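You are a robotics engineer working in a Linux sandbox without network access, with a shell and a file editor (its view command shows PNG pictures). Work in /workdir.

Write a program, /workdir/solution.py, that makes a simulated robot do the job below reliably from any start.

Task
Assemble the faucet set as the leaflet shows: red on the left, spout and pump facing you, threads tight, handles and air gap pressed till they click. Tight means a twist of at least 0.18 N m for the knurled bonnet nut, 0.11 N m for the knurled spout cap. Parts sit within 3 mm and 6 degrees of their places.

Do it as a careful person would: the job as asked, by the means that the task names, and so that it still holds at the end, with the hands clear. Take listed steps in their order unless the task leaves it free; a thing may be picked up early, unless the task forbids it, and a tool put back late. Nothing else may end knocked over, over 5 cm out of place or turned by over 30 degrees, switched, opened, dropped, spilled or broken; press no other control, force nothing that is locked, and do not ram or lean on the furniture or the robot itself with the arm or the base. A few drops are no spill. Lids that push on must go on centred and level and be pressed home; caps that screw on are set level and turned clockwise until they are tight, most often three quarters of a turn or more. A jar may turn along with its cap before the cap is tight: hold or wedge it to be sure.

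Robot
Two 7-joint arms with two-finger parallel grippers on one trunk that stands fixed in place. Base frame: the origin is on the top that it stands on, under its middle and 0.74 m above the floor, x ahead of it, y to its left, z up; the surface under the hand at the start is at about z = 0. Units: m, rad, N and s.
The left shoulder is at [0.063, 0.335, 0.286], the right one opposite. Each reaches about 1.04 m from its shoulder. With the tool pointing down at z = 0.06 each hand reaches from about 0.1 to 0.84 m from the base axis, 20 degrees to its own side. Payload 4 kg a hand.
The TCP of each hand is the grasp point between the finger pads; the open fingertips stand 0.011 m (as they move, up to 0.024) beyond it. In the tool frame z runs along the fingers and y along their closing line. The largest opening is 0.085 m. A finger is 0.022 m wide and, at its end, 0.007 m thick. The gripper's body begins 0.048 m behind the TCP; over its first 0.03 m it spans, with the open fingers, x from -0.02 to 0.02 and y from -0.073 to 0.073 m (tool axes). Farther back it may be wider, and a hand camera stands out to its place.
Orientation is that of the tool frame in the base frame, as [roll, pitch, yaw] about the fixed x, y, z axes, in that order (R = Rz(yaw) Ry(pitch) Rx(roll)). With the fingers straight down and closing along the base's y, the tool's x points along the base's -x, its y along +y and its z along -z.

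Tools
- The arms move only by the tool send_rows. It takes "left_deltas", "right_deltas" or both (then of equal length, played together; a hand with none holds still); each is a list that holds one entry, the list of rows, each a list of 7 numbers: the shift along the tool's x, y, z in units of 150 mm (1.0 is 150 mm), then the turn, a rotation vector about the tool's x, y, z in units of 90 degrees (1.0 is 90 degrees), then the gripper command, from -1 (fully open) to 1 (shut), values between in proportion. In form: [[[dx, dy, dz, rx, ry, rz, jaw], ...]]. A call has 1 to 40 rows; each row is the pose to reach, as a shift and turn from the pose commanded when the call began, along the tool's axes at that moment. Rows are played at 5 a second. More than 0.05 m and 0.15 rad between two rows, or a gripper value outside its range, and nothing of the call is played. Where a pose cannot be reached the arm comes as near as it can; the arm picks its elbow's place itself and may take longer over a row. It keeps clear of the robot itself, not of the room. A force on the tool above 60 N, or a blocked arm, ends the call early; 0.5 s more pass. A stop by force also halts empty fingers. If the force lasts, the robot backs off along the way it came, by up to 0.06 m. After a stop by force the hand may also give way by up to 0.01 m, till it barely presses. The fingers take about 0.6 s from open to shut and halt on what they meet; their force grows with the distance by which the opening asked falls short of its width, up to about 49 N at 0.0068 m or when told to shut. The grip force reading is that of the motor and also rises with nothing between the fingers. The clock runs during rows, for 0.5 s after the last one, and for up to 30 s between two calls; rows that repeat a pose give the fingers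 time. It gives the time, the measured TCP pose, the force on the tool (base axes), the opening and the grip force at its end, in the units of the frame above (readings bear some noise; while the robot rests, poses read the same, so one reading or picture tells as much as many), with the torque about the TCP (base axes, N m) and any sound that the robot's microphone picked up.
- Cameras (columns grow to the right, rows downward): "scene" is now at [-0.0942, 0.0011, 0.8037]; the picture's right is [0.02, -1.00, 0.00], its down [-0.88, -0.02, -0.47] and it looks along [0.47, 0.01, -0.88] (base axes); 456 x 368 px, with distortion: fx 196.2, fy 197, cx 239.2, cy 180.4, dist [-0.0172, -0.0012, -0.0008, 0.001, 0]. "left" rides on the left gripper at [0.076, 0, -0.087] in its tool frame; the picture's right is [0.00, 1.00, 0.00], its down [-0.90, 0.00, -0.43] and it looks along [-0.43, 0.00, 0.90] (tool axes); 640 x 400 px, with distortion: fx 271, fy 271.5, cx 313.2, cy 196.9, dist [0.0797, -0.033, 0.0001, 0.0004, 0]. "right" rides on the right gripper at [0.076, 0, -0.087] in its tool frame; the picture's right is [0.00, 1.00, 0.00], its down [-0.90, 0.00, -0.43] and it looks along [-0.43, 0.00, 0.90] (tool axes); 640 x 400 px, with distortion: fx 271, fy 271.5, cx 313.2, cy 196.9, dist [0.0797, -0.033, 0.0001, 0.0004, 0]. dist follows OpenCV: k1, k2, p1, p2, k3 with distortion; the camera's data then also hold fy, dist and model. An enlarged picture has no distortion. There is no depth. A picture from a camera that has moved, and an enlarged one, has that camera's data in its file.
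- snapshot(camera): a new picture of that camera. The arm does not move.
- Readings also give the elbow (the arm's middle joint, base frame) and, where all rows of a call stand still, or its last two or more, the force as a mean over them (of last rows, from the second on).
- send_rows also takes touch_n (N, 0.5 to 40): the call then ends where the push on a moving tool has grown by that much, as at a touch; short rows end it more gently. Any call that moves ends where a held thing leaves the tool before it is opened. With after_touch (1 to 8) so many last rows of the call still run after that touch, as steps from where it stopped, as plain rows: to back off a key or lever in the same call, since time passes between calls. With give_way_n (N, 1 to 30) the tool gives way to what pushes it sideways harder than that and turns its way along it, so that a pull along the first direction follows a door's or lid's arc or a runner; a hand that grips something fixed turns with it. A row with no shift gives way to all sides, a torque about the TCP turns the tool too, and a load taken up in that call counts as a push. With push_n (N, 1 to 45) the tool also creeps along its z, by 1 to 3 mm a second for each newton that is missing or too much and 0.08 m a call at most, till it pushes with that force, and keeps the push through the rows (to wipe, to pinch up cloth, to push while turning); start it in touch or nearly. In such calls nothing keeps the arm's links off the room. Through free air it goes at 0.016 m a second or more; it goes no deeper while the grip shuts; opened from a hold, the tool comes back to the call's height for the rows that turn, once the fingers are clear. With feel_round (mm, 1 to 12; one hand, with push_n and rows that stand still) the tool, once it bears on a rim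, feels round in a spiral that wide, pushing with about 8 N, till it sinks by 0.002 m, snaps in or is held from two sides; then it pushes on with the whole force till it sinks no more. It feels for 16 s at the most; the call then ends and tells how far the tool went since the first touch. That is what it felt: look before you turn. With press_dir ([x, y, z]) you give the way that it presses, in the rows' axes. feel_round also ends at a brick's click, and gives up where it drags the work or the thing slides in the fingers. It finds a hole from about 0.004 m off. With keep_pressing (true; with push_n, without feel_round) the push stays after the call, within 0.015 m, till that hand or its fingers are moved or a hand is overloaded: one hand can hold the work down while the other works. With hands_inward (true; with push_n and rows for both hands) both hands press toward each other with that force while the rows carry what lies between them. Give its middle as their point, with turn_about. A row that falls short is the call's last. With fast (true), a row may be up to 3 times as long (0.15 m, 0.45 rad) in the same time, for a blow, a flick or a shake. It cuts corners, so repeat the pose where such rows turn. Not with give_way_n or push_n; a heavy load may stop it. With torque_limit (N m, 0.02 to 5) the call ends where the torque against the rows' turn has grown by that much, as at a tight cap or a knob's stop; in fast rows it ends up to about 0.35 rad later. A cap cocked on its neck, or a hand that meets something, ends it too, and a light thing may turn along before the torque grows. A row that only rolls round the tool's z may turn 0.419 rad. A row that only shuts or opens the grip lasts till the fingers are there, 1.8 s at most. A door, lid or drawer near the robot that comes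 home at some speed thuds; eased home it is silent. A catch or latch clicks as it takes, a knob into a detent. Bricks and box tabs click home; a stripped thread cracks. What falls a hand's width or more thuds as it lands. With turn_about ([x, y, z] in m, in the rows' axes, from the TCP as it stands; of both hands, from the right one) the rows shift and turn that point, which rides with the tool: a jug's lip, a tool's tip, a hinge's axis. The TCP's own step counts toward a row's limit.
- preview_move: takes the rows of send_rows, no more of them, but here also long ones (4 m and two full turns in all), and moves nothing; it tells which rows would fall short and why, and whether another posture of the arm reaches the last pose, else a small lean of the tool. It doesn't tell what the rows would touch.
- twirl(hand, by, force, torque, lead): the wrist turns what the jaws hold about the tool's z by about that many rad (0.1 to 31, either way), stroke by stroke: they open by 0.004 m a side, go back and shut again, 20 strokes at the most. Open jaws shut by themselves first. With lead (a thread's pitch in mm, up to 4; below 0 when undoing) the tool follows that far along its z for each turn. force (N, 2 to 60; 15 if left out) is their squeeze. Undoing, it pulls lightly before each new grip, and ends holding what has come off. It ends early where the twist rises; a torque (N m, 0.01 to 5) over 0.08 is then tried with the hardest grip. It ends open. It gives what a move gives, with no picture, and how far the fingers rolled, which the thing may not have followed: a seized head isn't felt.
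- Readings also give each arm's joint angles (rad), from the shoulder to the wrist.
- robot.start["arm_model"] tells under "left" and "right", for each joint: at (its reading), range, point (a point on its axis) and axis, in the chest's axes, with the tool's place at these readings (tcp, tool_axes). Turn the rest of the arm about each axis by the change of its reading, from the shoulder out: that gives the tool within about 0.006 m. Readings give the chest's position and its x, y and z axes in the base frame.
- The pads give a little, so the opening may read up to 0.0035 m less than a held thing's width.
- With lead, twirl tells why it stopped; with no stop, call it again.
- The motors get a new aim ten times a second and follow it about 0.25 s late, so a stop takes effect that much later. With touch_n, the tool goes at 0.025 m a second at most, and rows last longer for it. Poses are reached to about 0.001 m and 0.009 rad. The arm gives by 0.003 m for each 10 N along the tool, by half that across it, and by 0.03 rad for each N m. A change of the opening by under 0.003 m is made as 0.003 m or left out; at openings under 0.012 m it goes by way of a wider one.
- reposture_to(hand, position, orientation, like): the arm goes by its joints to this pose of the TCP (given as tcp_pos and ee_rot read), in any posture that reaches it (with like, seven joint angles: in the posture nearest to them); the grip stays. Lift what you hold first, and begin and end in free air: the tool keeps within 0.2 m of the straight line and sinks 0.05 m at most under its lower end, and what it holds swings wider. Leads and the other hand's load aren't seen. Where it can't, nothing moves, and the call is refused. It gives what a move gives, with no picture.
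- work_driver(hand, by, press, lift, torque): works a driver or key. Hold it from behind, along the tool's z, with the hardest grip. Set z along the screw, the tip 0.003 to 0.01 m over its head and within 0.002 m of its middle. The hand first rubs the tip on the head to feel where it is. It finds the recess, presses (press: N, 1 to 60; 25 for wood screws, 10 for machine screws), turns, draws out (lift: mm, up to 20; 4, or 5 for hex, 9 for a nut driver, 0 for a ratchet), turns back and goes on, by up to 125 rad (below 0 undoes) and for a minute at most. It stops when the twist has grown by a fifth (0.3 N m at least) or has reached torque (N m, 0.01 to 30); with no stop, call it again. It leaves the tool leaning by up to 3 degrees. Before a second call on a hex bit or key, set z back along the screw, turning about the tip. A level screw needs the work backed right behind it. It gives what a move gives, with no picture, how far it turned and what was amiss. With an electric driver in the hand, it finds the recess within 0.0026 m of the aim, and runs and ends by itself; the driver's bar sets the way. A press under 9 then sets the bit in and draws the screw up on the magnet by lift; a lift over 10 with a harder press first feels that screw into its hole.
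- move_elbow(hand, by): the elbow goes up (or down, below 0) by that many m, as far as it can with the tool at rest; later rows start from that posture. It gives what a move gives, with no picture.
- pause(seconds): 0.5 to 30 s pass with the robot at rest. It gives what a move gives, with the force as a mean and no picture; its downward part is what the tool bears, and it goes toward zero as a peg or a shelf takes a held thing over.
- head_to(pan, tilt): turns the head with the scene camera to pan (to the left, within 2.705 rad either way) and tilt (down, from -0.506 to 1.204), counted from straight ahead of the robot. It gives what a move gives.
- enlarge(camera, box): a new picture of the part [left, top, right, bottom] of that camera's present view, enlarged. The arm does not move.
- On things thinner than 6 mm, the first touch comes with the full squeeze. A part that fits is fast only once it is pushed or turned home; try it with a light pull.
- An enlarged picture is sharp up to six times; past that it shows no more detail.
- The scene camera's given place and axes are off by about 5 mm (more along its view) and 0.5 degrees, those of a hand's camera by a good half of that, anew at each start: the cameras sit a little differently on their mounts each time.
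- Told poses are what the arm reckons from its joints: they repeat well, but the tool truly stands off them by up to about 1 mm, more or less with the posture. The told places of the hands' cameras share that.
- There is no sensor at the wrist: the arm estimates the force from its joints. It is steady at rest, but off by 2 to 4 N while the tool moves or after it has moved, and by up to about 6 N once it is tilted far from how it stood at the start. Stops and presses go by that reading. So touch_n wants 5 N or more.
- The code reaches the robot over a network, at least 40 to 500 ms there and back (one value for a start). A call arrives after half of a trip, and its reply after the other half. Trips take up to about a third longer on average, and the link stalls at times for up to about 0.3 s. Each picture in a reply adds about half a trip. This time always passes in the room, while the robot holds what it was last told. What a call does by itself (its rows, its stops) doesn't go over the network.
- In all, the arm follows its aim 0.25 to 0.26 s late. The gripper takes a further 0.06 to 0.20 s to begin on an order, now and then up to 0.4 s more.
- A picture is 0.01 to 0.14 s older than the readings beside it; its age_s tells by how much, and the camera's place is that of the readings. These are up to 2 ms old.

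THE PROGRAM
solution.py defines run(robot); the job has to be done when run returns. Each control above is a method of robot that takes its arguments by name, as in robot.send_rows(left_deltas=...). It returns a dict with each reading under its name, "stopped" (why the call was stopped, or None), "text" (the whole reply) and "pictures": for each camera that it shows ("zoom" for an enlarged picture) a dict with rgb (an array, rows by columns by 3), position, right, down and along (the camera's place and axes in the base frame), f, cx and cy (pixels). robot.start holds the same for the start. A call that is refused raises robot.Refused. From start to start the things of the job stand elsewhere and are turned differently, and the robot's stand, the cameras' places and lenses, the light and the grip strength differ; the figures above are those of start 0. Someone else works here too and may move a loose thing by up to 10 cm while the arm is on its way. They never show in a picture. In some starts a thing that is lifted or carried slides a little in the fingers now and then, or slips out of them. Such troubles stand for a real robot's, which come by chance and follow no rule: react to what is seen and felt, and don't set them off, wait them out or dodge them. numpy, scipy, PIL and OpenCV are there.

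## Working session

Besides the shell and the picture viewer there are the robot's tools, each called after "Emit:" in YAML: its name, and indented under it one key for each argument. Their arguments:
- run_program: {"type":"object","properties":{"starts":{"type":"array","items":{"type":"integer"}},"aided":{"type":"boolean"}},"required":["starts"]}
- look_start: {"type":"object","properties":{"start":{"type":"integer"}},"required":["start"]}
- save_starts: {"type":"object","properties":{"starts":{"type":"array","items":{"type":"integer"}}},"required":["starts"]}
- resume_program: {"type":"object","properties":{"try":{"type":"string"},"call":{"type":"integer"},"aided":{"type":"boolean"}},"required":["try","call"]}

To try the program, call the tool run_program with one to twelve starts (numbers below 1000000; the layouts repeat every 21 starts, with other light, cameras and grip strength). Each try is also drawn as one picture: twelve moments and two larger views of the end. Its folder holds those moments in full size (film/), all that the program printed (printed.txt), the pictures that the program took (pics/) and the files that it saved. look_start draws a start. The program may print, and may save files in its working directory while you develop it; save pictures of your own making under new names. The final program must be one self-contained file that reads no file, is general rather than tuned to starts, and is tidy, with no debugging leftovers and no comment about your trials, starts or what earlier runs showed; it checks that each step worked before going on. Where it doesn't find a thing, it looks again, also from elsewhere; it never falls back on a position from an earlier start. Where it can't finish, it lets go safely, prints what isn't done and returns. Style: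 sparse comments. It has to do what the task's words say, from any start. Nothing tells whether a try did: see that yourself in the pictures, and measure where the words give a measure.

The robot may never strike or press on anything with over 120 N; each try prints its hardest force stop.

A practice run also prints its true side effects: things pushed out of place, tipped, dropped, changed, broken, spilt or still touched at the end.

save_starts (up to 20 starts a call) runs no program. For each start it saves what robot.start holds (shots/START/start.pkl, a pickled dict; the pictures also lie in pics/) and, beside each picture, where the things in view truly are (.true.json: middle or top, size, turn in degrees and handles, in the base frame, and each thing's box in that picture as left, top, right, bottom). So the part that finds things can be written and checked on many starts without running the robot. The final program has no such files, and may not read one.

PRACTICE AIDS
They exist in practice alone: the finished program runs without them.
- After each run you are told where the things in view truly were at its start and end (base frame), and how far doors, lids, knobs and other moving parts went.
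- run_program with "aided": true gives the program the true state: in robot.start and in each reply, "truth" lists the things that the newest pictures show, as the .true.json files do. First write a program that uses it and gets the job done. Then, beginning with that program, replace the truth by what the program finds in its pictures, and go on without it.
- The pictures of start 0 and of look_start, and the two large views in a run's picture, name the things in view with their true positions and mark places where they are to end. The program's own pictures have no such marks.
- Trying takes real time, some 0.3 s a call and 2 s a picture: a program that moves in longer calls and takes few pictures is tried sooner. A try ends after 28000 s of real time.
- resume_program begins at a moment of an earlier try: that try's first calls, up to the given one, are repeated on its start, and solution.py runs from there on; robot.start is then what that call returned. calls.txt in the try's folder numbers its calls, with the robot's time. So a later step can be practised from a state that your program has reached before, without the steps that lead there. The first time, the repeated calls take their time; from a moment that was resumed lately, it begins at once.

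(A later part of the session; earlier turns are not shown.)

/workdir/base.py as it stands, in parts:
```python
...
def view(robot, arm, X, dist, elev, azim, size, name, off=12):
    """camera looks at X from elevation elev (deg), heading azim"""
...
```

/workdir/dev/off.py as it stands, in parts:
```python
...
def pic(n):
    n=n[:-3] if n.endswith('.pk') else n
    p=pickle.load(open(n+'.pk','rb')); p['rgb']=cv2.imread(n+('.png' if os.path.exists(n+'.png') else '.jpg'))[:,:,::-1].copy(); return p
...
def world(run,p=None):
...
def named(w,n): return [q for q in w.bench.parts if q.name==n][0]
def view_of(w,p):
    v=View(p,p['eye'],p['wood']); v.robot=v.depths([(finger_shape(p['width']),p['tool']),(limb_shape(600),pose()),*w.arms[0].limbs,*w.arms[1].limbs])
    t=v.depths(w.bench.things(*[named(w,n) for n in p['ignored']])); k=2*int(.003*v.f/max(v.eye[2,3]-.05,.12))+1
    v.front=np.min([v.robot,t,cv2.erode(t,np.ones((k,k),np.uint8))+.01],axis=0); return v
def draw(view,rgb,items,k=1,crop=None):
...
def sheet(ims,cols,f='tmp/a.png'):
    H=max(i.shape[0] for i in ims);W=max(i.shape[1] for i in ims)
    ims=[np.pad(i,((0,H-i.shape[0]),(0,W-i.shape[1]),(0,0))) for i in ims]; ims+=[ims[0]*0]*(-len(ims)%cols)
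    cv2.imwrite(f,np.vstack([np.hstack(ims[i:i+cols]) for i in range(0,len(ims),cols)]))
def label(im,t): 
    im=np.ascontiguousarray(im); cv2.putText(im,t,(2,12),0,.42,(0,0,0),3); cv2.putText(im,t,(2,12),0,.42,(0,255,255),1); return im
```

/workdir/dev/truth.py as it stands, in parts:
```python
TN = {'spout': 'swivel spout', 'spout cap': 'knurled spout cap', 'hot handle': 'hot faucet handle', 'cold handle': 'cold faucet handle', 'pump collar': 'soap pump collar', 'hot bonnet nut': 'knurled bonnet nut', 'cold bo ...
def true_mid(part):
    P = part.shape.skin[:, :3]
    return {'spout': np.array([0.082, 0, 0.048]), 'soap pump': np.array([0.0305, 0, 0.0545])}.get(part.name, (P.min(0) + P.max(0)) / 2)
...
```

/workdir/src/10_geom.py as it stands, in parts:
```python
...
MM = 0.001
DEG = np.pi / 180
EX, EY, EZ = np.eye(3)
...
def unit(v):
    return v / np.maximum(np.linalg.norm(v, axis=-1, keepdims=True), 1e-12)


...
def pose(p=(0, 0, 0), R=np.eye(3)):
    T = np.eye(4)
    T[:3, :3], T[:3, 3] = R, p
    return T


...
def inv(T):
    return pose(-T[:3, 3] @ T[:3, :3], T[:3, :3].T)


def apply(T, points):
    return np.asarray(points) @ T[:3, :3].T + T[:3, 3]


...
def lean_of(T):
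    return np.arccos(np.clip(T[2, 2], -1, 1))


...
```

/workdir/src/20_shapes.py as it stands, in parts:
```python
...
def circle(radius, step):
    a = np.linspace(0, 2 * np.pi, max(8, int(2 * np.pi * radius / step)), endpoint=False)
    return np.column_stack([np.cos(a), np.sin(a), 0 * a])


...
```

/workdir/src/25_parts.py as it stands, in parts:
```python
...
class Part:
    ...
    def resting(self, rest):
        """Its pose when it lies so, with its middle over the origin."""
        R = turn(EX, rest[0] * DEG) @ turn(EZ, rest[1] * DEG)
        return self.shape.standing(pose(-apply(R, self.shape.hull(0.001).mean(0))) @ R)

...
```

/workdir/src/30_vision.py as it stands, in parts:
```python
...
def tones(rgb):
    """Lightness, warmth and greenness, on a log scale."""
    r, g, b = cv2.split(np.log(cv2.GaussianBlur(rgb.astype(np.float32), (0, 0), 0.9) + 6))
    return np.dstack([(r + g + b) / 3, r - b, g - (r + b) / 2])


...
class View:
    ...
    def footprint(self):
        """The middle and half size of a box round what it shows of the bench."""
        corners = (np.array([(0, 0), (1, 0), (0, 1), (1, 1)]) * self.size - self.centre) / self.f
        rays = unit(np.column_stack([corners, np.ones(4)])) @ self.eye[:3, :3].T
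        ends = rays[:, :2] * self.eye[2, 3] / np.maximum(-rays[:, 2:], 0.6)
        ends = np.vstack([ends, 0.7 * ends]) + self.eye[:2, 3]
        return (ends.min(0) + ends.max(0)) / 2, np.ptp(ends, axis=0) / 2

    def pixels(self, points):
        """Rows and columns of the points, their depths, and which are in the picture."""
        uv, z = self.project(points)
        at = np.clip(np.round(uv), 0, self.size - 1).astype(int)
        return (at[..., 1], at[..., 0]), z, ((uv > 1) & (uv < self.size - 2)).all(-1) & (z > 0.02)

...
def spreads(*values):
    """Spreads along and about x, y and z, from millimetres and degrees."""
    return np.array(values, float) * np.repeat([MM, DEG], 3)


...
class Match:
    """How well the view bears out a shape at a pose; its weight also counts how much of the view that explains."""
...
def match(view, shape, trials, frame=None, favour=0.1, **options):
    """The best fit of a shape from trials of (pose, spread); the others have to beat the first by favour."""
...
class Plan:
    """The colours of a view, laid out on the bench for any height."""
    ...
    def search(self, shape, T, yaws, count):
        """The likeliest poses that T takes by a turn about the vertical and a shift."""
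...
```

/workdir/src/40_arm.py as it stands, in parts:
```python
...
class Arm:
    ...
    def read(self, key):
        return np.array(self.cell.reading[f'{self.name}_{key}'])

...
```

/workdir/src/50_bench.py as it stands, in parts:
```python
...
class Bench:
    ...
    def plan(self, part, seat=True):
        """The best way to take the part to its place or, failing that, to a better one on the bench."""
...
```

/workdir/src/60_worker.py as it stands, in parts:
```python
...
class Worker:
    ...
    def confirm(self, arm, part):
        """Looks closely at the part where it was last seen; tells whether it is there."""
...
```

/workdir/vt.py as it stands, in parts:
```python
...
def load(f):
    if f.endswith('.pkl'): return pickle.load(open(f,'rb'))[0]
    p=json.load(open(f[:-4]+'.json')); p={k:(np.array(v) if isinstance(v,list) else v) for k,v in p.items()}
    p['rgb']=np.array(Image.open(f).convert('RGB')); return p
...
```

```bash
cd /workdir; cat > tmp/v13.py <<'EOF'
exec(open('dev/off.py').read())
# crops of the true spout cap (left) and of the survey's pick (right)
ims=[]
def crop(p,c,r=.035,n=150):
    q=apply(inv(p['eye']),c); uv=np.array([p['cx'],p['cy']])+p['f']*q[:2]/q[2]; h=int(r*p['f']/q[2])
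    if not(10<uv[0]<630 and 10<uv[1]<390): return None
    return cv2.resize(cv2.getRectSubPix(p['rgb'][:,:,::-1].copy(),(2*h,2*h),tuple(map(float,uv))),(n,n),interpolation=cv2.INTER_CUBIC)
for run in sorted(glob.glob('runs/016_*')):
    fs=sorted(glob.glob(run+'/v*_survey.pk')); nxt=pickle.load(open(sorted(glob.glob(run+'/v*_confirm.pk'))[0],'rb'))
    T=nxt['parts']['spout cap'][0]; ps=[pic(f) for f in fs]
    t=[t for p in ps for t in p['truth'] or [] if t['name']=='knurled spout cap'][0]; c=np.array(t['centre'])
    got=[i for p in ps if (i:=crop(p,c)) is not None][:2]; got+=[got[0]*0]*(2-len(got))
    e=np.linalg.norm(T[:2,3]-c[:2]) if T is not None else 0
    bad=[i for p in ps if e>.015 and (i:=crop(p,T[:3,3]+EZ*.012)) is not None][:1] or [got[0]*0]
    ims+=[label(got[0],run[-2:]+(' miss' if T is None else ' %.0f'%(e/MM))),got[1],bad[0]]
sheet(ims,9)
EOF
python3 tmp/v13.py
```

```text
(no output)
```

View /workdir/tmp/a.png

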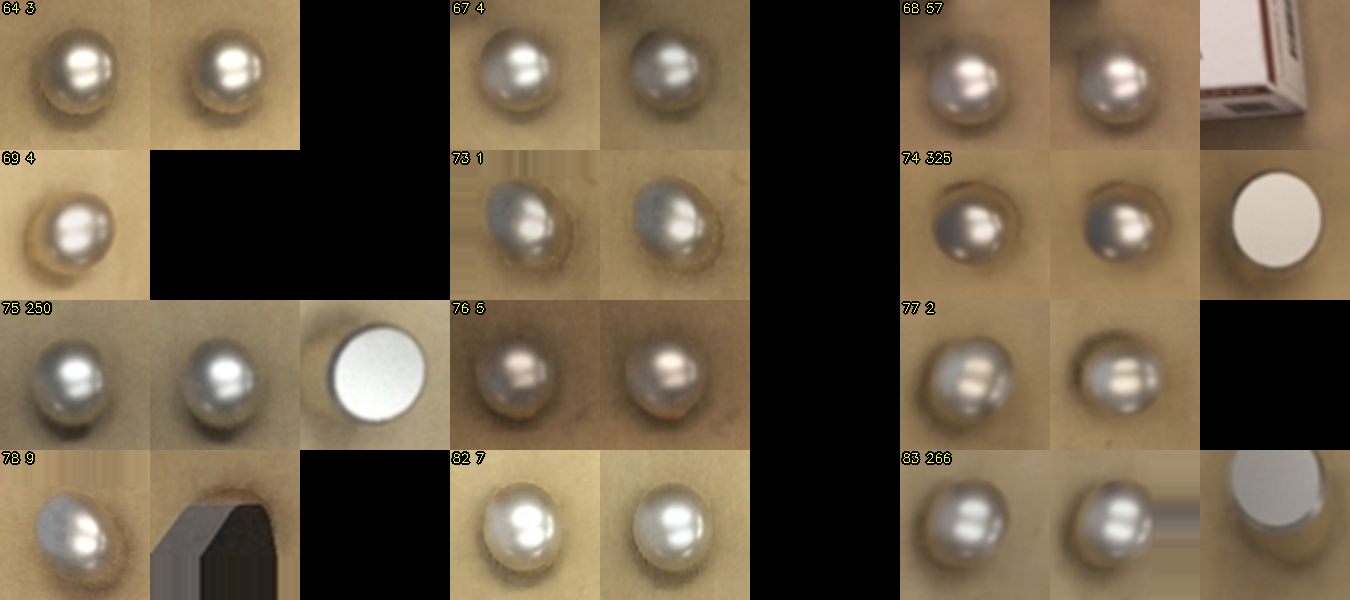

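```bash
cd /workdir; cat > tmp/v14.py <<'EOF'
exec(open('dev/off.py').read())
def feats(view,shape,T):
    sk=shape.skin; sk=sk[(sk[:,2]>.0125)&(sk[:,5]>0)]; P=apply(T,sk[:,:3]); N=sk[:,3:6]@T[:3,:3].T; ray=unit(P-view.eye[:3,3]); fac=-(N*ray).sum(1)
    N=unit((P-apply(T,(0,0,.001))))  # smooth normal
    fac=-(N*ray).sum(1); at,z,ins=view.pixels(P); ok=(fac>.3)&ins&(z<view.front[at]+.002)
    if ok.sum()<30: return [0,0,0,0,0]
    r=(ray+2*fac[:,None]*N)[ok]; L=view.tones[at][ok,0]; best=(-1,)
    for d in [EZ]+[unit(EZ+k*c) for k in (.3,.6,1) for c in circle(1,.7)]:
        best=max(best,(np.corrcoef(np.exp(3*r@d),L)[0,1],*d[:2]))
    return [np.corrcoef(np.exp(3*r[:,2]),L)[0,1],best[0],L[r[:,2]>.3].std() if (r[:,2]>.3).sum()>5 else 0,best[1],best[2]]
out=[]
for run in sorted(glob.glob('runs/01[346]_*'))[int(sys.argv[1])::2]:
    for f in sorted(glob.glob(run+'/v*_survey.pk')):
        p=pic(f); w=world(run,p); v=view_of(w,p); part=named(w,'spout cap'); plan=Plan(v,*v.footprint())
        l=[t for t in p['truth'] or [] if t['name']=='knurled spout cap']
        T=part.resting((0,0))
        for score,g in plan.search(part.shape,T,[0],3):
            s=match(v,part.shape,[(g,spreads(3,3,.5,.3,.3,4))],rounds=(1,0))
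            e=np.linalg.norm(s.pose[:2,3]-l[0]['centre'][:2]) if l else 1
            out.append((f,e/MM,score,s.edge,s.colour,s.share,*feats(v,part.shape,s.pose),s.pose))
pickle.dump(out,open('tmp/e%s.pk'%sys.argv[1],'wb'))
EOF
(OMP_NUM_THREADS=1 python3 tmp/v14.py 0 & OMP_NUM_THREADS=1 python3 tmp/v14.py 1; wait); cat > tmp/v14r.py <<'EOF'
import pickle,numpy as np
np.set_printoptions(precision=2,suppress=True,linewidth=200)
D=pickle.load(open('tmp/e0.pk','rb'))+pickle.load(open('tmp/e1.pk','rb'))
A=np.array([d[1:11] for d in D]); t=A[:,0]<12; ok=A[:,4]>.8
print('err score edge colour share ncc0 nccb std dx dy')
for n,m in (('true',t&ok),('false',~t&(A[:,2]>.35)&(A[:,3]>.25))):
    print(n,m.sum()); print(np.percentile(A[m],[0,5,25,50,75,95,100],axis=0))
m=~t&(A[:,6]>.6)&(A[:,7]>.1)&(A[:,3]>.25)
for i in np.flatnonzero(m)[:25]: print(D[i][0][5:26],A[i],D[i][-1][:2,3])
EOF
python3 tmp/v14r.py
```

```text
err score edge colour share ncc0 nccb std dx dy
true 96
[[ 0.44  0.75  0.27  0.7   0.81 -0.01  0.7   0.18 -0.71 -0.71]
 [ 1.3   0.91  0.37  0.81  0.98  0.37  0.77  0.21 -0.56 -0.51]
 [ 2.82  0.99  0.53  0.91  1.    0.63  0.85  0.25 -0.36 -0.2 ]
 [ 4.3   1.    0.61  0.97  1.    0.76  0.88  0.27 -0.2   0.  ]
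 [ 6.13  1.    0.72  0.99  1.    0.82  0.9   0.3  -0.    0.  ]
 [ 8.48  1.    0.87  1.    1.    0.87  0.93  0.35  0.05  0.29]
 [10.75  1.    0.9   1.    1.    0.9   0.94  0.38  0.36  0.36]]
false 543
[[  14.51    0.52    0.35    0.38    0.65   -0.9    -0.29    0.     -0.71   -0.71]
 [ 148.5     0.57    0.36    0.52    0.82   -0.85   -0.18    0.01   -0.69   -0.71]
 [ 333.15    0.7     0.44    0.7     1.      0.05    0.31    0.14   -0.36   -0.5 ]
 [ 596.01    0.77    0.51    0.81    1.      0.19    0.46    0.33   -0.      0.  ]
 [ 817.92    0.87    0.59    0.94    1.      0.35    0.54    0.46    0.5     0.5 ]
 [1076.87    0.98    0.76    1.      1.      0.5     0.64    0.56    0.71    0.71]
 [1168.77    1.      0.86    1.      1.      0.63    0.84    0.82    0.71    0.71]]
013_start21/v0024_sur [381.01   0.58   0.23   0.95   1.     0.01   0.64   0.13  -0.5    0.5 ] [ 0.82 -0.05]
013_start21/v0028_sur [995.76   0.85   0.42   0.63   1.     0.2    0.6    0.41   0.     0.71] [0.7  0.61]
013_start21/v0045_sur [635.37   0.54   0.23   0.47   0.72   0.02   0.66   0.35  -0.71   0.  ] [0.13 0.01]
013_start21/v0048_sur [501.34   0.8    0.49   0.7    1.     0.41   0.61   0.26  -0.51   0.  ] [ 0.16 -0.21]
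013_start24/v0025_sur [394.59   0.69   0.52   0.7    1.     0.28   0.7    0.48  -0.    -0.71] [0.23 0.2 ]
013_start24/v0030_sur [998.7    0.82   0.63   0.7    1.     0.6    0.68   0.44   0.     0.29] [0.7  0.61]
013_start24/v0048_sur [386.2    0.67   0.49   0.51   0.97   0.07   0.63   0.33   0.5   -0.5 ] [ 0.45 -0.18]
013_start24/v0051_sur [14.51  1.    0.41  0.78  1.    0.4   0.84  0.3  -0.71  0.  ] [ 0.08 -0.16]
013_start24/v0051_sur [89.14  0.9   0.26  0.84  1.    0.18  0.72  0.21  0.    0.71] [ 0.16 -0.15]
013_start28/v0027_sur [904.69   0.86   0.54   0.71   1.     0.24   0.61   0.49   0.     0.71] [0.65 0.51]
013_start30/v0022_sur [320.39   0.78   0.3    0.63   0.97   0.01   0.64   0.39  -0.5   -0.5 ] [0.19 0.02]
013_start30/v0023_sur [401.21   0.83   0.36   0.69   0.94   0.08   0.65   0.38  -0.5   -0.5 ] [0.15 0.11]
013_start30/v0027_sur [746.44   0.91   0.48   0.72   1.     0.16   0.64   0.47   0.     0.71] [0.7 0.6]
013_start35/v0022_sur [323.11   0.66   0.36   0.72   1.     0.37   0.62   0.41  -0.51   0.  ] [0.16 0.22]
013_start35/v0046_sur [605.88   0.63   0.08   0.67   1.     0.01   0.65   0.18  -0.71   0.  ] [ 0.76 -0.07]
013_start38/v0026_sur [900.96   0.71   0.45   0.76   1.     0.52   0.62   0.28  -0.51   0.  ] [0.47 0.39]
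013_start38/v0027_sur [1077.61    0.86    0.47    0.75    1.      0.24    0.63    0.51    0.      0.71] [0.65 0.51]
013_start38/v0047_sur [235.14   0.7    0.45   0.89   0.66   0.61   0.66   0.31  -0.29   0.  ] [ 0.09 -0.23]
013_start38/v0048_sur [511.36   0.74   0.3    0.68   1.     0.03   0.73   0.12   0.5   -0.5 ] [ 0.65 -0.62]
014_start42/v0023_sur [653.     0.63   0.54   0.68   0.74   0.13   0.61   0.34   0.5    0.5 ] [0.44 0.24]
014_start42/v0027_sur [709.43   0.75   0.51   0.88   0.76   0.12   0.66   0.22   0.5   -0.5 ] [0.7  0.32]
014_start42/v0047_sur [490.43   0.81   0.36   0.68   1.     0.41   0.62   0.39  -0.51   0.  ] [ 0.17 -0.21]
014_start46/v0022_sur [633.2    0.73   0.47   0.77   1.     0.35   0.7    0.44  -0.    -0.71] [0.21 0.11]
014_start46/v0027_sur [1046.15    0.84    0.56    0.66    1.      0.19    0.64    0.53    0.      0.71] [0.69 0.55]
014_start46/v0048_sur [264.49   0.7    0.65   0.63   0.92   0.06   0.73   0.4   -0.5   -0.5 ] [ 0.21 -0.52]
```

```bash
cd /workdir; cat > tmp/v15.py <<'EOF'
exec(open('dev/off.py').read()); exec(open('tmp/v14.py').read().split('out=[]')[0].split('\n',1)[1])
import collections
R=collections.defaultdict(list); ims=[]
for f in sorted(glob.glob('runs/01[346]_*/v*_confirm.pk')+glob.glob('runs/01[346]_*/v*_sight_load.pk')):
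    p=pickle.load(open(f,'rb'))
    if p['job']!='spout cap' or p['ignored']!=['spout cap']: continue
    l=[t for t in p['truth'] or [] if t['name']=='knurled spout cap']; T=p['parts']['spout cap'][0]
    p=pic(f); w=world(f.split('/')[1],p); v=view_of(w,p); part=named(w,'spout cap')
    s=match(v,part.shape,[(T,spreads(3,3,.3,.3,.3,3))])
    true=bool(l) and np.linalg.norm(apply(s.pose,true_mid(part))-l[0]['centre'])<.008
    k=('load' if 'load' in f else 'conf',true,int(round(lean_of(s.pose)/DEG/90)),l[0]['tilt']//60 if true else -1)
    ft=feats(v,part.shape,s.pose); R[k].append((s.edge,s.colour,ft[1],ft[2]))
    if true and k[0]=='conf' and k[2]==1 and len(ims)<16: ims.append(label(draw(v,p['rgb'],[(part.shape,s.pose)],crop=170),'%.2f %.2f'%(s.edge,ft[1])))
for k in sorted(R): a=np.array(R[k]); print(k,len(a),*np.percentile(a,[0,10,50,90,100],axis=0).T)
sheet(ims,8)
EOF
OMP_NUM_THREADS=1 python3 tmp/v15.py
```

```text
('conf', np.False_, 0, -1) 69 [0.   0.   0.5  0.79 0.92] [0.   0.26 0.92 1.   1.  ] [-0.08  0.14  0.37  0.69  0.85] [0.   0.11 0.29 0.52 0.75]
('conf', np.False_, 1, -1) 189 [0.   0.37 0.58 0.7  0.85] [0.   0.21 0.84 1.   1.  ] [-0.49 -0.2   0.22  0.56  0.9 ] [0.   0.   0.06 0.38 0.65]
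('conf', np.False_, 2, -1) 92 [0.   0.   0.44 0.69 0.91] [0.   0.13 0.7  0.96 1.  ] [0.   0.   0.   0.   0.89] [0. 0. 0. 0. 0.]
('conf', np.True_, 0, 0) 68 [0.73 0.9  0.95 0.97 0.98] [0.86 0.93 0.98 1.   1.  ] [0.57 0.71 0.84 0.9  0.92] [0.18 0.2  0.25 0.35 0.39]
('conf', np.True_, 1, 1) 11 [0.6  0.6  0.93 0.96 0.98] [0.82 0.85 0.99 1.   1.  ] [0.42 0.48 0.63 0.91 0.92] [0.15 0.15 0.22 0.37 0.41]
('conf', np.True_, 2, 3) 29 [0.65 0.74 0.83 0.86 0.87] [0.94 0.95 1.   1.   1.  ] [0. 0. 0. 0. 0.] [0. 0. 0. 0. 0.]
('load', np.False_, 0, -1) 40 [0.   0.   0.73 0.89 0.98] [0.86 0.97 0.98 1.   1.  ] [0.22 0.29 0.42 0.55 0.77] [0.51 0.52 0.61 0.69 0.76]
('load', np.False_, 1, -1) 1 [0.7 0.7 0.7 0.7 0.7] [0.98 0.98 0.98 0.98 0.98] [0.12 0.12 0.12 0.12 0.12] [0.21 0.21 0.21 0.21 0.21]
('load', np.False_, 2, -1) 1 [0.44 0.44 0.44 0.44 0.44] [0.01 0.01 0.01 0.01 0.01] [0. 0. 0. 0. 0.] [0. 0. 0. 0. 0.]
('load', np.True_, 0, 0) 125 [0.   0.   0.98 1.   1.  ] [0.85 0.92 0.99 1.   1.  ] [0.31 0.38 0.47 0.62 0.8 ] [0.42 0.46 0.53 0.64 0.81]
('load', np.True_, 1, 1) 6 [0.84 0.85 0.87 0.98 0.99] [0.04 0.45 0.99 1.   1.  ] [0.   0.   0.15 0.39 0.47] [0.   0.   0.12 0.51 0.73]
('load', np.True_, 2, 2) 1 [0.8 0.8 0.8 0.8 0.8] [0.97 0.97 0.97 0.97 0.97] [0. 0. 0. 0. 0.] [0. 0. 0. 0. 0.]
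('load', np.True_, 2, 3) 4 [0.76 0.78 0.81 0.89 0.93] [0.95 0.95 0.96 0.98 0.99] [0. 0. 0. 0. 0.] [0. 0. 0. 0. 0.]
```

View /workdir/tmp/a.png

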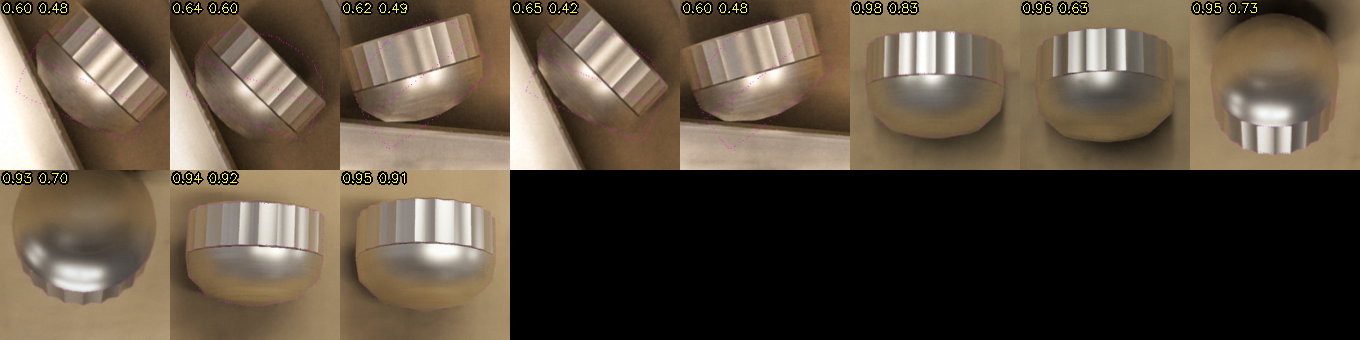

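```bash
cd /workdir; cat > tmp/v16.py <<'EOF'
exec(open('dev/off.py').read())
import collections
out=[]; cnt=collections.Counter()
_P=Match.plausible; L=[]
def P(m,e=.45):
    if e==.55: L.append(m)
    return _P(m,e)
Match.plausible=P
for run in sorted(glob.glob('runs/01[46]_*'))[int(sys.argv[1])::2]:
  for f in sorted(glob.glob(run+'/v*_confirm.pk')):
    p=pickle.load(open(f,'rb')); name=p['ignored'][0]; T=p['parts'][name][0]
    l=[t for t in p['truth'] or [] if t['name']==TN.get(name,name) and np.linalg.norm(T[:3,3]-t['centre'])<.13]
    key=(run,name,bool(l),l[0]['tilt']//30 if l else tuple(np.round(T[:2,3]*20))); cnt[key]+=1
    if cnt[key]>(2 if l else 4): continue
    p=pic(f); w=world(run,p); v=view_of(w,p); part=named(w,name); part.handled=True; w.look=lambda *a: v; L.clear()
    for q in w.bench.parts:
        if q is not part: q.fitted=True
    w.confirm(None,part); s=L[-1]
    e=min([np.linalg.norm(apply(s.pose,true_mid(part))-t['centre']) for t in l]+[1])
    out.append((f,name,e/MM,lean_of(s.pose)/DEG,min(l,key=lambda t:np.linalg.norm(T[:3,3]-t['centre']))['tilt'] if l else -1,s.edge,s.colour,s.share,s.weight,s.pose))
pickle.dump(out,open('tmp/e%s.pk'%sys.argv[1],'wb'))
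EOF
(OMP_NUM_THREADS=1 python3 tmp/v16.py 0 & OMP_NUM_THREADS=1 python3 tmp/v16.py 1; wait); cat > tmp/v16r.py <<'EOF'
import pickle,numpy as np,collections
np.set_printoptions(precision=2,suppress=True,linewidth=200)
D=pickle.load(open('tmp/e0.pk','rb'))+pickle.load(open('tmp/e1.pk','rb')); R=collections.defaultdict(list)
for d in D: R[d[1].replace('hot ','').replace('cold ',''),'T' if d[2]<(14 if d[1] in('spout','soap pump') else 7) else 'F' if d[2]>999 else 'm'].append(d)
for k in sorted(R):
    a=np.array([d[5:9] for d in R[k] if d[6]>.25 and d[7]>.08 or k[1]=='T']+[[np.nan]*4]); q=[0,5,50] if k[1]=='T' else [50,90,100]
    print(k,len(a)-1,'edge',np.nanpercentile(a[:,0],q),'weight',np.nanpercentile(a[:,3],q),'col',np.nanpercentile(a[:,1],q),'share',np.nanpercentile(a[:,2],q))
EOF
python3 tmp/v16r.py 2>/dev/null
```

```text
Still running in the background as job /tmp/bash_jobs.1000/ecf2d0c0178e (pid 1668).
```

```bash
cd /workdir; awk '/===== deck plate/{c++} c>=1' runs/016_start69/log.txt | grep -v "preview_move\|reposture" | cut -c1-170 | head -24; echo; awk '/===== pump collar/{c++} c>=1' runs/016_start73/log.txt | grep -v "preview_move\|reposture\|sight_place" | sed -E 's/ +/ /g' | cut -c1-190 | head -90
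```

```text
===== deck plate real 320
218 t252 confirm True like 0.85 0.95 0.99 #0 err[ 0.6  1.8 -0.1] lean 0/0
223 t258 confirm True like 0.86 0.92 0.98 #0 err[ 0.5  0.3 -0.2] lean 0/0
228 t270 confirm True like 0.94 0.96 1.00 #0 err[ 3.   0.7 -0.2] lean 0/0
232 t273 confirm True like 0.96 0.91 1.00 #0 err[ 2.9  0.6 -0.4] lean 0/0
232 t273 approach ASIDE hot handleleft w49 open 63 tilt 0 cost 0.8 0.0 seats False at [474.9 317.6  29.3] slide [0. 0. 0.]
234 t279 reach_in miss [-0.1 -0.   0.5]
238 load w48.8 moved [0.2 1.3 0.4] [0.2 0.1 0. ]  like 0.96 0.80 0.99 #0 err[2.7 0.3 0.4] lean 0/0
242 load w48.8 moved [-1.5 -0.6 -0.6] [-0.4 -0.1 -0.1]  like 0.94 0.92 0.99 #1 err[-0.6  0.6  0.1] lean 0/0
    > 243 send_rows play line stopped in row 23 (left hand): touch
245 t304 lay_down 
249 t313 confirm True like 0.78 0.92 1.00 #0 err[ 1.1  2.2 -0.3] lean 0/0
254 t318 confirm True like 0.85 0.91 0.93 #0 err[ 0.1  0.2 -0. ] lean 0/0
259 t325 confirm True like 0.80 0.88 1.00 #0 err[ 0.8  2.1 -0.2] lean 0/0
264 t331 confirm True like 0.84 0.89 0.93 #0 err[-0.2  0.3  0. ] lean 0/0
269 t338 confirm True like 0.80 0.92 1.00 #0 err[ 1.2  2.6 -0.2] lean 0/0
274 t344 confirm True like 0.85 0.91 0.93 #0 err[ 0.1  0.5 -0. ] lean 0/0
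!!!!! 275 deck plate there is no way to take it
===== deck plate real 416
283 t358 seek deck plate [459.4 103.5  -0.1] err[ 3.4  0.5 -0.1] lean 0/0
287 t366 confirm True like 0.81 0.96 0.95 #0 / 0.38 0.72 0.66 #0 / 0.88 0.96 0.95 #0 err[ 2.3  1.6 -0.1] lean 0/0
292 t373 confirm True like 0.83 0.98 1.00 #0 / 0.34 0.75 0.65 #0 / 0.81 0.98 1.00 #0 err[ 1.9 -1.  -0. ] lean 0/0
297 t380 confirm True like 0.86 0.98 0.94 #0 / 0.36 0.75 0.66 #0 / 0.88 0.98 0.94 #0 err[ 2.8  1.3 -0.1] lean 0/0
302 t387 confirm True like 0.79 0.98 1.00 #0 / 0.36 0.75 0.65 #0 / 0.81 0.98 1.00 #0 err[ 2.3 -0.3 -0.1] lean 0/0

===== pump collar real 1239
681 t1390 confirm True like 0.98 1.00 1.00 #0 / 0.60 0.85 1.00 #0 err[-0.9 1.2 -0. ] lean 0/0
685 t1395 confirm False like 0.21 0.00 1.00 #0 / 0.20 0.00 1.00 #0 err[-16.9 -77.8 -0. ] lean 0/2
689 t1401 confirm False like 0.12 0.00 1.00 #0 / 0.13 0.00 1.00 #0 err[-17.9 -77.8 -0. ] lean 0/0
695 t1414 seek pump collar [369. 581. 0.1] err[-3. -0. 0.1] lean 0/0
699 t1428 confirm True like 0.93 1.00 1.00 #0 / 0.93 1.00 1.00 #0 / 0.56 0.95 1.00 #0 err[-1.4 1.4 -0.1] lean 0/0
703 t1434 confirm True like 0.90 0.99 1.00 #0 / 0.91 0.99 1.00 #0 / 0.50 0.96 1.00 #0 err[-1.5 1.2 -0.1] lean 0/0
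703 t1434 approach left w40 open 54 tilt 0 cost 0.0 0.0 seats True at [370.5 582.2 43.7] slide [0. 0. 0.]
705 t1439 reach_in miss [-0.4 0.3 -0.5]
709 load w40.1 moved [ 0.1 -0.4 0.1] [ 0.2 -0. -0. ] like 1.00 0.91 0.99 #0 err[-1.1 0.6 -0.2] lean 0/0
714 load w40.1 moved [ 0.6 -0.6 0.2] [ 0.2 -0.1 -0. ] like 0.98 1.00 0.98 #1 err[-1.3 -0.3 -0.2] lean 0/0
718 load w40.1 moved [ 0.2 -0.5 -0.6] [ 0.1 0.4 -0. ] like 0.98 1.00 0.98 #1 err[-1.2 -0.1 0.2] lean 1/0
 > 720 send_rows play line stopped in row 5 (left hand): touch
 feel went [-1.7 -0.8 -5. ] tip 105.0 foot 84.2 F [-2.1 1.1 -2.1] [-12. -31. 15.]
 push went [ 0.1 -0.1 -0.1] tip 104.9 foot 84.1 F [-4.6 2.3 7.7] [ -5. -36. 17.]
722 load w40.1 moved [-0. 0. 0.] [0. 0. 0.] like 0.98 1.00 0.98 #0 err[-1.5 -0.1 0.1] lean 0/1
 > 724 send_rows play line stopped in row 2 (left hand): touch
 feel went [-0.1 0.3 0. ] tip 104.9 foot 84.1 F [ 0.1 1.5 -1.7] [-18. -14. 9.]
 push went [ 0.1 -0.1 0.1] tip 105.0 foot 84.2 F [-3.3 2.3 8.2] [-10. -30. 9.]
726 load w40.1 moved [-0. 0. 0.] [0. 0. 0.] like 0.91 1.00 0.98 #0 err[-1.4 -1.1 0.2] lean 0/1
743 t1511 peck True
 > 744 send_rows play line stopped in row 5 (left hand): touch
 feel went [ 0.1 -0.3 -8.9] tip 89.6 foot 68.8 F [ 1. 1.7 -3.5] [-31. -23. 12.]
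 push went [ 0.2 0. -2.8] tip 86.8 foot 66.0 F [0.6 2.4 7.4] [-28. 14. 14.]
746 load w40.1 moved [-0. 0. 0.] [0. 0. 0.] like 0.99 1.00 0.97 #0 err[-1.3 -1.1 -0. ] lean 0/0
746 t1516 sink True tilt 1 off [-1.8 -0.3 -0. ] F [0.6 2.4 7.4] TRUE [ -1. 178. 84.] yaw 109.0 tilt 0 z [0.066, 0.102]
749 inspect True like 0.98 1.00 1.00 #0 off [-1.5 -1.3 -0.2] lean 0.1 yaw 119.8 TRUE [ -1. 178. 84.] yaw 109.0 tilt 0 z [0.066, 0.102]
===== air gap cover real 1367
757 t1545 confirm True like 0.98 1.00 1.00 #0 err[-1. -0.5 -0.4] lean 0/0
761 t1550 confirm True like 0.96 1.00 1.00 #0 err[-0.8 -0.4 -0.5] lean 0/0
761 t1550 approach right w43 open 57 tilt 0 cost 2.6 0.0 seats True at [ 357.1 -522.4 42. ] slide [0. 0. 0.]
763 t1556 reach_in miss [-0. -0.3 -0.2]
767 load w42.0 moved [ 0.3 -1.4 0.4] [-0.3 0.4 0. ] like 0.99 0.81 0.98 #0 err[-0.7 -1. -0.5] lean 0/0
795 load w42.0 moved [-0.3 2.2 1.2] [ 0.4 0. -0.1] like 0.99 1.00 0.98 #2 / 0.99 1.00 0.98 #0 err[ 0.9 -0.4 -0.7] lean 0/0
799 load w42.0 moved [ 0. 0. -0.] [0. 0. 0.] like 0.95 0.99 0.98 #0 err[ 0.4 0.3 -0.3] lean 0/0
 > 801 send_rows play line stopped in row 19 (right hand): touch
 feel went [ 0.2 1.2 -39.8] tip 111.2 foot 89.9 F [ 0.3 -0.3 -0.8] [13. 24. 22.]
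 push went [ 0.1 0.3 -0.2] tip 111.0 foot 89.7 F [-1.5 -1.6 8.4] [14. 36. 21.]
803 load w42.0 moved [ 0. 0. -0.] [0. 0. 0.] like 0.96 0.98 0.96 #0 err[0.9 0.8 0.7] lean 0/0
803 t1607 sink True tilt 1 off [0.4 0.7 1.8] F [-1.5 -1.6 8.4] TRUE [ 0. -178. 112.] yaw -30.0 tilt 0 z [0.089, 0.135]
806 inspect True like 0.99 1.00 1.00 #0 off [ 1.1 -0.4 -0.1] lean 0.1 yaw -120.2 TRUE [ 0. -178. 112.] yaw -29.0 tilt 0 z [0.089, 0.135]
 > 813 send_rows play line stopped in row 16 (right hand): touch
 feel went [ 0.5 -0.6 -37.4] tip 134.8 F [-1.5 0.5 -1.3] [-4. 14. 16.]
 > 814 send_rows play push heard: snap
 push went [-0.3 -0.1 -1.4] tip 133.4 F [-6.6 -4. 28.8] [-46. 51. 11.]
===== soap pump real 1492
824 t1651 confirm True like 0.72 0.98 1.00 #0 err[-2.5 -0.9 0. ] lean 90/90
828 t1657 confirm True like 0.69 0.96 1.00 #0 err[-2. -0.7 0. ] lean 90/90
828 t1657 approach left w0 open 0 tilt 30 cost -0.8 2.7 seats False at [566.2 507.1 30.3] slide [-52.5 0. 0. ]
830 t1662 reach_in miss [-0.1 -0. -0. ]
837 t1680 confirm True like 0.93 1.00 1.00 #3 / 0.30 0.24 1.00 #0 / 0.92 0.99 1.00 #0 err[-2. 1.2 -1.2] lean 88/90
841 t1686 confirm True like 0.83 0.99 0.93 #0 / 0.42 0.37 0.90 #0 / 0.82 0.99 0.93 #0 err[-1.1 0.7 0.1] lean 90/90
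841 t1686 approach left w26 open 40 tilt 15 cost 5.0 1.1 seats True at [410.9 511.4 28.7] slide [0. 0. 0.]
843 t1693 reach_in miss [ 0.9 0.4 -0.1]
847 load w25.6 moved [-0.1 -0.9 0.3] [ 0.1 -0.2 -0.1] like 0.93 0.98 0.75 #0 err[-1.2 0.5 -0.4] lean 90/90
851 load w25.6 moved [1.2 0.1 0.3] [-0.1 0.6 0. ] like 0.92 0.61 0.75 #1 err[-0.7 -0.2 1. ] lean 1/0
855 load w25.6 moved [-0. 0. -0.] [0. 0. 0.] like 0.94 0.51 0.75 #0 err[-1.1 0. 0.5] lean 0/0
 feel went [ -0.7 -0.5 -67.8] tip 104.3 foot 40.5 F [-2.4 5.6 -1. ] [-20. 18. 53.]
858 load w25.6 moved [-0. 0. -0.] [0. 0. 0.] like 0.86 0.71 0.48 #0 err[-1. 0.1 0.2] lean 0/1
858 t1718 sink True tilt 76 off [-0.3 -0.5 -0. ] F [-2.4 5.6 -1. ] TRUE [-31. 176. 95.] yaw -90.0 tilt 1 z [0.04, 0.15]
 > 860 send_rows play line heard: thud
865 inspect False like 0.52 0.80 0.61 #3 / 0.35 0.46 1.00 #0 off [-0.4 -1.8 -0.1] lean 0.3 yaw 0.6 TRUE [170. 60. 34.] yaw -142.0 tilt 91 z [-0.005, 0.073]
!!!!! 865 soap pump it does not sit right
===== soap pump real 1583
871 t1743 confirm False like 0.42 0.85 0.84 #0 / 0.00 0.00 0.00 #0 / 0.00 0.00 0.00 #0 err[-201.1 118.3 47.5] lean 0/91
876 t1751 seek soap pump [467.8 93.4 3. ] err[-50.1 8.1 23.5] lean 0/91
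880 t1765 confirm False like 0.33 0.04 1.00 #0 / 0.36 0.06 0.96 #0 / 0.40 0.46 0.96 #0 err[-50.1 8.1 23.5] lean 0/91
885 t1774 seek soap pump [547. -5.2 13. ] err[-43.1 -36.1 -24.9] lean 90/91
892 t1800 confirm True like 0.57 0.80 1.00 #0 / 0.49 0.34 1.00 #0 / 0.51 0.82 1.00 #0 err[-41.8 -35.8 -25. ] lean 90/91
896 t1806 confirm False like 0.55 0.78 1.00 #0 / 0.52 0.35 0.95 #0 / 0.54 0.77 1.00 #0 err[-41.8 -35.8 -25. ] lean 90/91
924 t1840 confirm True like 0.59 0.80 1.00 #0 / 0.54 0.30 1.00 #0 / 0.59 0.80 1.00 #0 err[-40.8 -35.5 -25. ] lean 90/91
928 t1846 confirm True like 0.62 0.85 0.95 #0 / 0.57 0.26 1.00 #0 / 0.62 0.85 0.95 #0 err[-42.4 -34.6 -25. ] lean 90/91
928 t1846 approach right w26 open 40 tilt 0 cost 15.8 2.5 seats False at [502.6 65. 29.2] slide [0. 0. 0.]
930 t1853 reach_in miss [-1. 0.2 -0.8]
!!!!! 931 soap pump the fingers did not get it
===== soap pump real 1683
940 t1876 confirm False like 0.51 0.80 1.00 #0 / 0.44 0.31 1.00 #0 / 0.51 0.80 1.00 #0 err[-42.4 -34.6 -25. ] lean 90/91
945 t1888 seek soap pump [484.7 68. 13. ] err[ 10.4 -6.6 -25. ] lean 90/91
952 t1912 confirm True like 0.74 0.98 1.00 #3 / 0.44 0.44 1.00 #0 / 0.71 0.98 1.00 #0 err[ 5.6 2.7 -26.2] lean 90/91
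957 t1923 confirm True like 0.68 0.97 1.00 #0 / 0.46 0.31 0.99 #0 / 0.68 0.97 1.00 #0 err[ 5.6 5.1 -24.9] lean 90/91
962 t1933 confirm True like 0.69 0.98 1.00 #0 / 0.41 0.35 1.00 #0 / 0.69 0.98 1.00 #0 err[ 6.1 3.2 -24.9] lean 90/91
966 t1940 confirm True like 0.84 0.98 0.90 #0 / 0.50 0.35 1.00 #0 / 0.84 0.98 0.90 #0 err[ 6. 3.4 -25. ] lean 90/91
970 t1949 confirm True like 0.72 0.99 1.00 #0 / 0.43 0.32 1.00 #0 / 0.73 0.99 1.00 #0 err[ 5.9 3.5 -24.9] lean 90/91
974 t1955 confirm True like 0.77 0.99 0.94 #0 / 0.45 0.35 1.00 #0 / 0.78 0.99 0.94 #0 err[ 5.7 3.4 -24.9] lean 90/91
974 t1955 approach right w0 open 0 tilt 15 cost 7.4 2.5 seats False at [533.2 69.6 30. ] slide [-30.1 -30.1 0. ]
976 t1962 reach_in miss [-0.2 -0. -0.5]
984 t1983 confirm True like 0.71 0.92 1.00 #3 / 0.37 0.26 1.00 #0 / 0.68 0.93 1.00 #0 err[ -0.4 0.8 -12. ] lean 91/92
989 t1993 confirm True like 0.63 0.91 1.00 #0 / 0.42 0.20 1.00 #0 / 0.63 0.92 1.00 #0 err[ -0.5 0.9 -11. ] lean 90/92
993 t1999 confirm True like 0.70 0.97 0.93 #0 / 0.42 0.17 0.88 #0 / 0.68 0.97 0.93 #0 err[ -0.7 1.1 -11. ] lean 90/92
993 t1999 approach right w26 open 40 tilt 0 cost 13.9 0.3 seats False at [506.1 14.2 29.2] slide [0. 0. 0.]
```

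```bash
cd /workdir; cat /tmp/bash_jobs.1000/ecf2d0c0178e/stdout | tail -40; cat /tmp/bash_jobs.1000/ecf2d0c0178e/rc; wc src/*; ls runs | tail -30; df -h /workdir | tail -1
```

```text
   102    283   2144 src/10_geom.py
   228   1476  10917 src/20_shapes.py
   168   1164   8802 src/25_parts.py
   337   2190  17428 src/30_vision.py
   194   1040   8889 src/40_arm.py
   354   2407  19484 src/50_bench.py
   301   2174  18069 src/60_worker.py
   381   1832  17396 src/70_fitter.py
  2065  12566 103129 total
013_start31
013_start35
013_start37
013_start38
013_start39
014_start42
014_start43
014_start46
014_start47
014_start48
014_start52
014_start53
014_start54
014_start55
014_start57
014_start61
014_start62
015_start0
016_start64
016_start67
016_start68
016_start69
016_start73
016_start74
016_start75
016_start76
016_start77
016_start78
016_start82
016_start83
/dev/vda        252G  3.1G   79G   4% /cat: /tmp/bash_jobs.1000/ecf2d0c0178e/rc: No such file or directory
```

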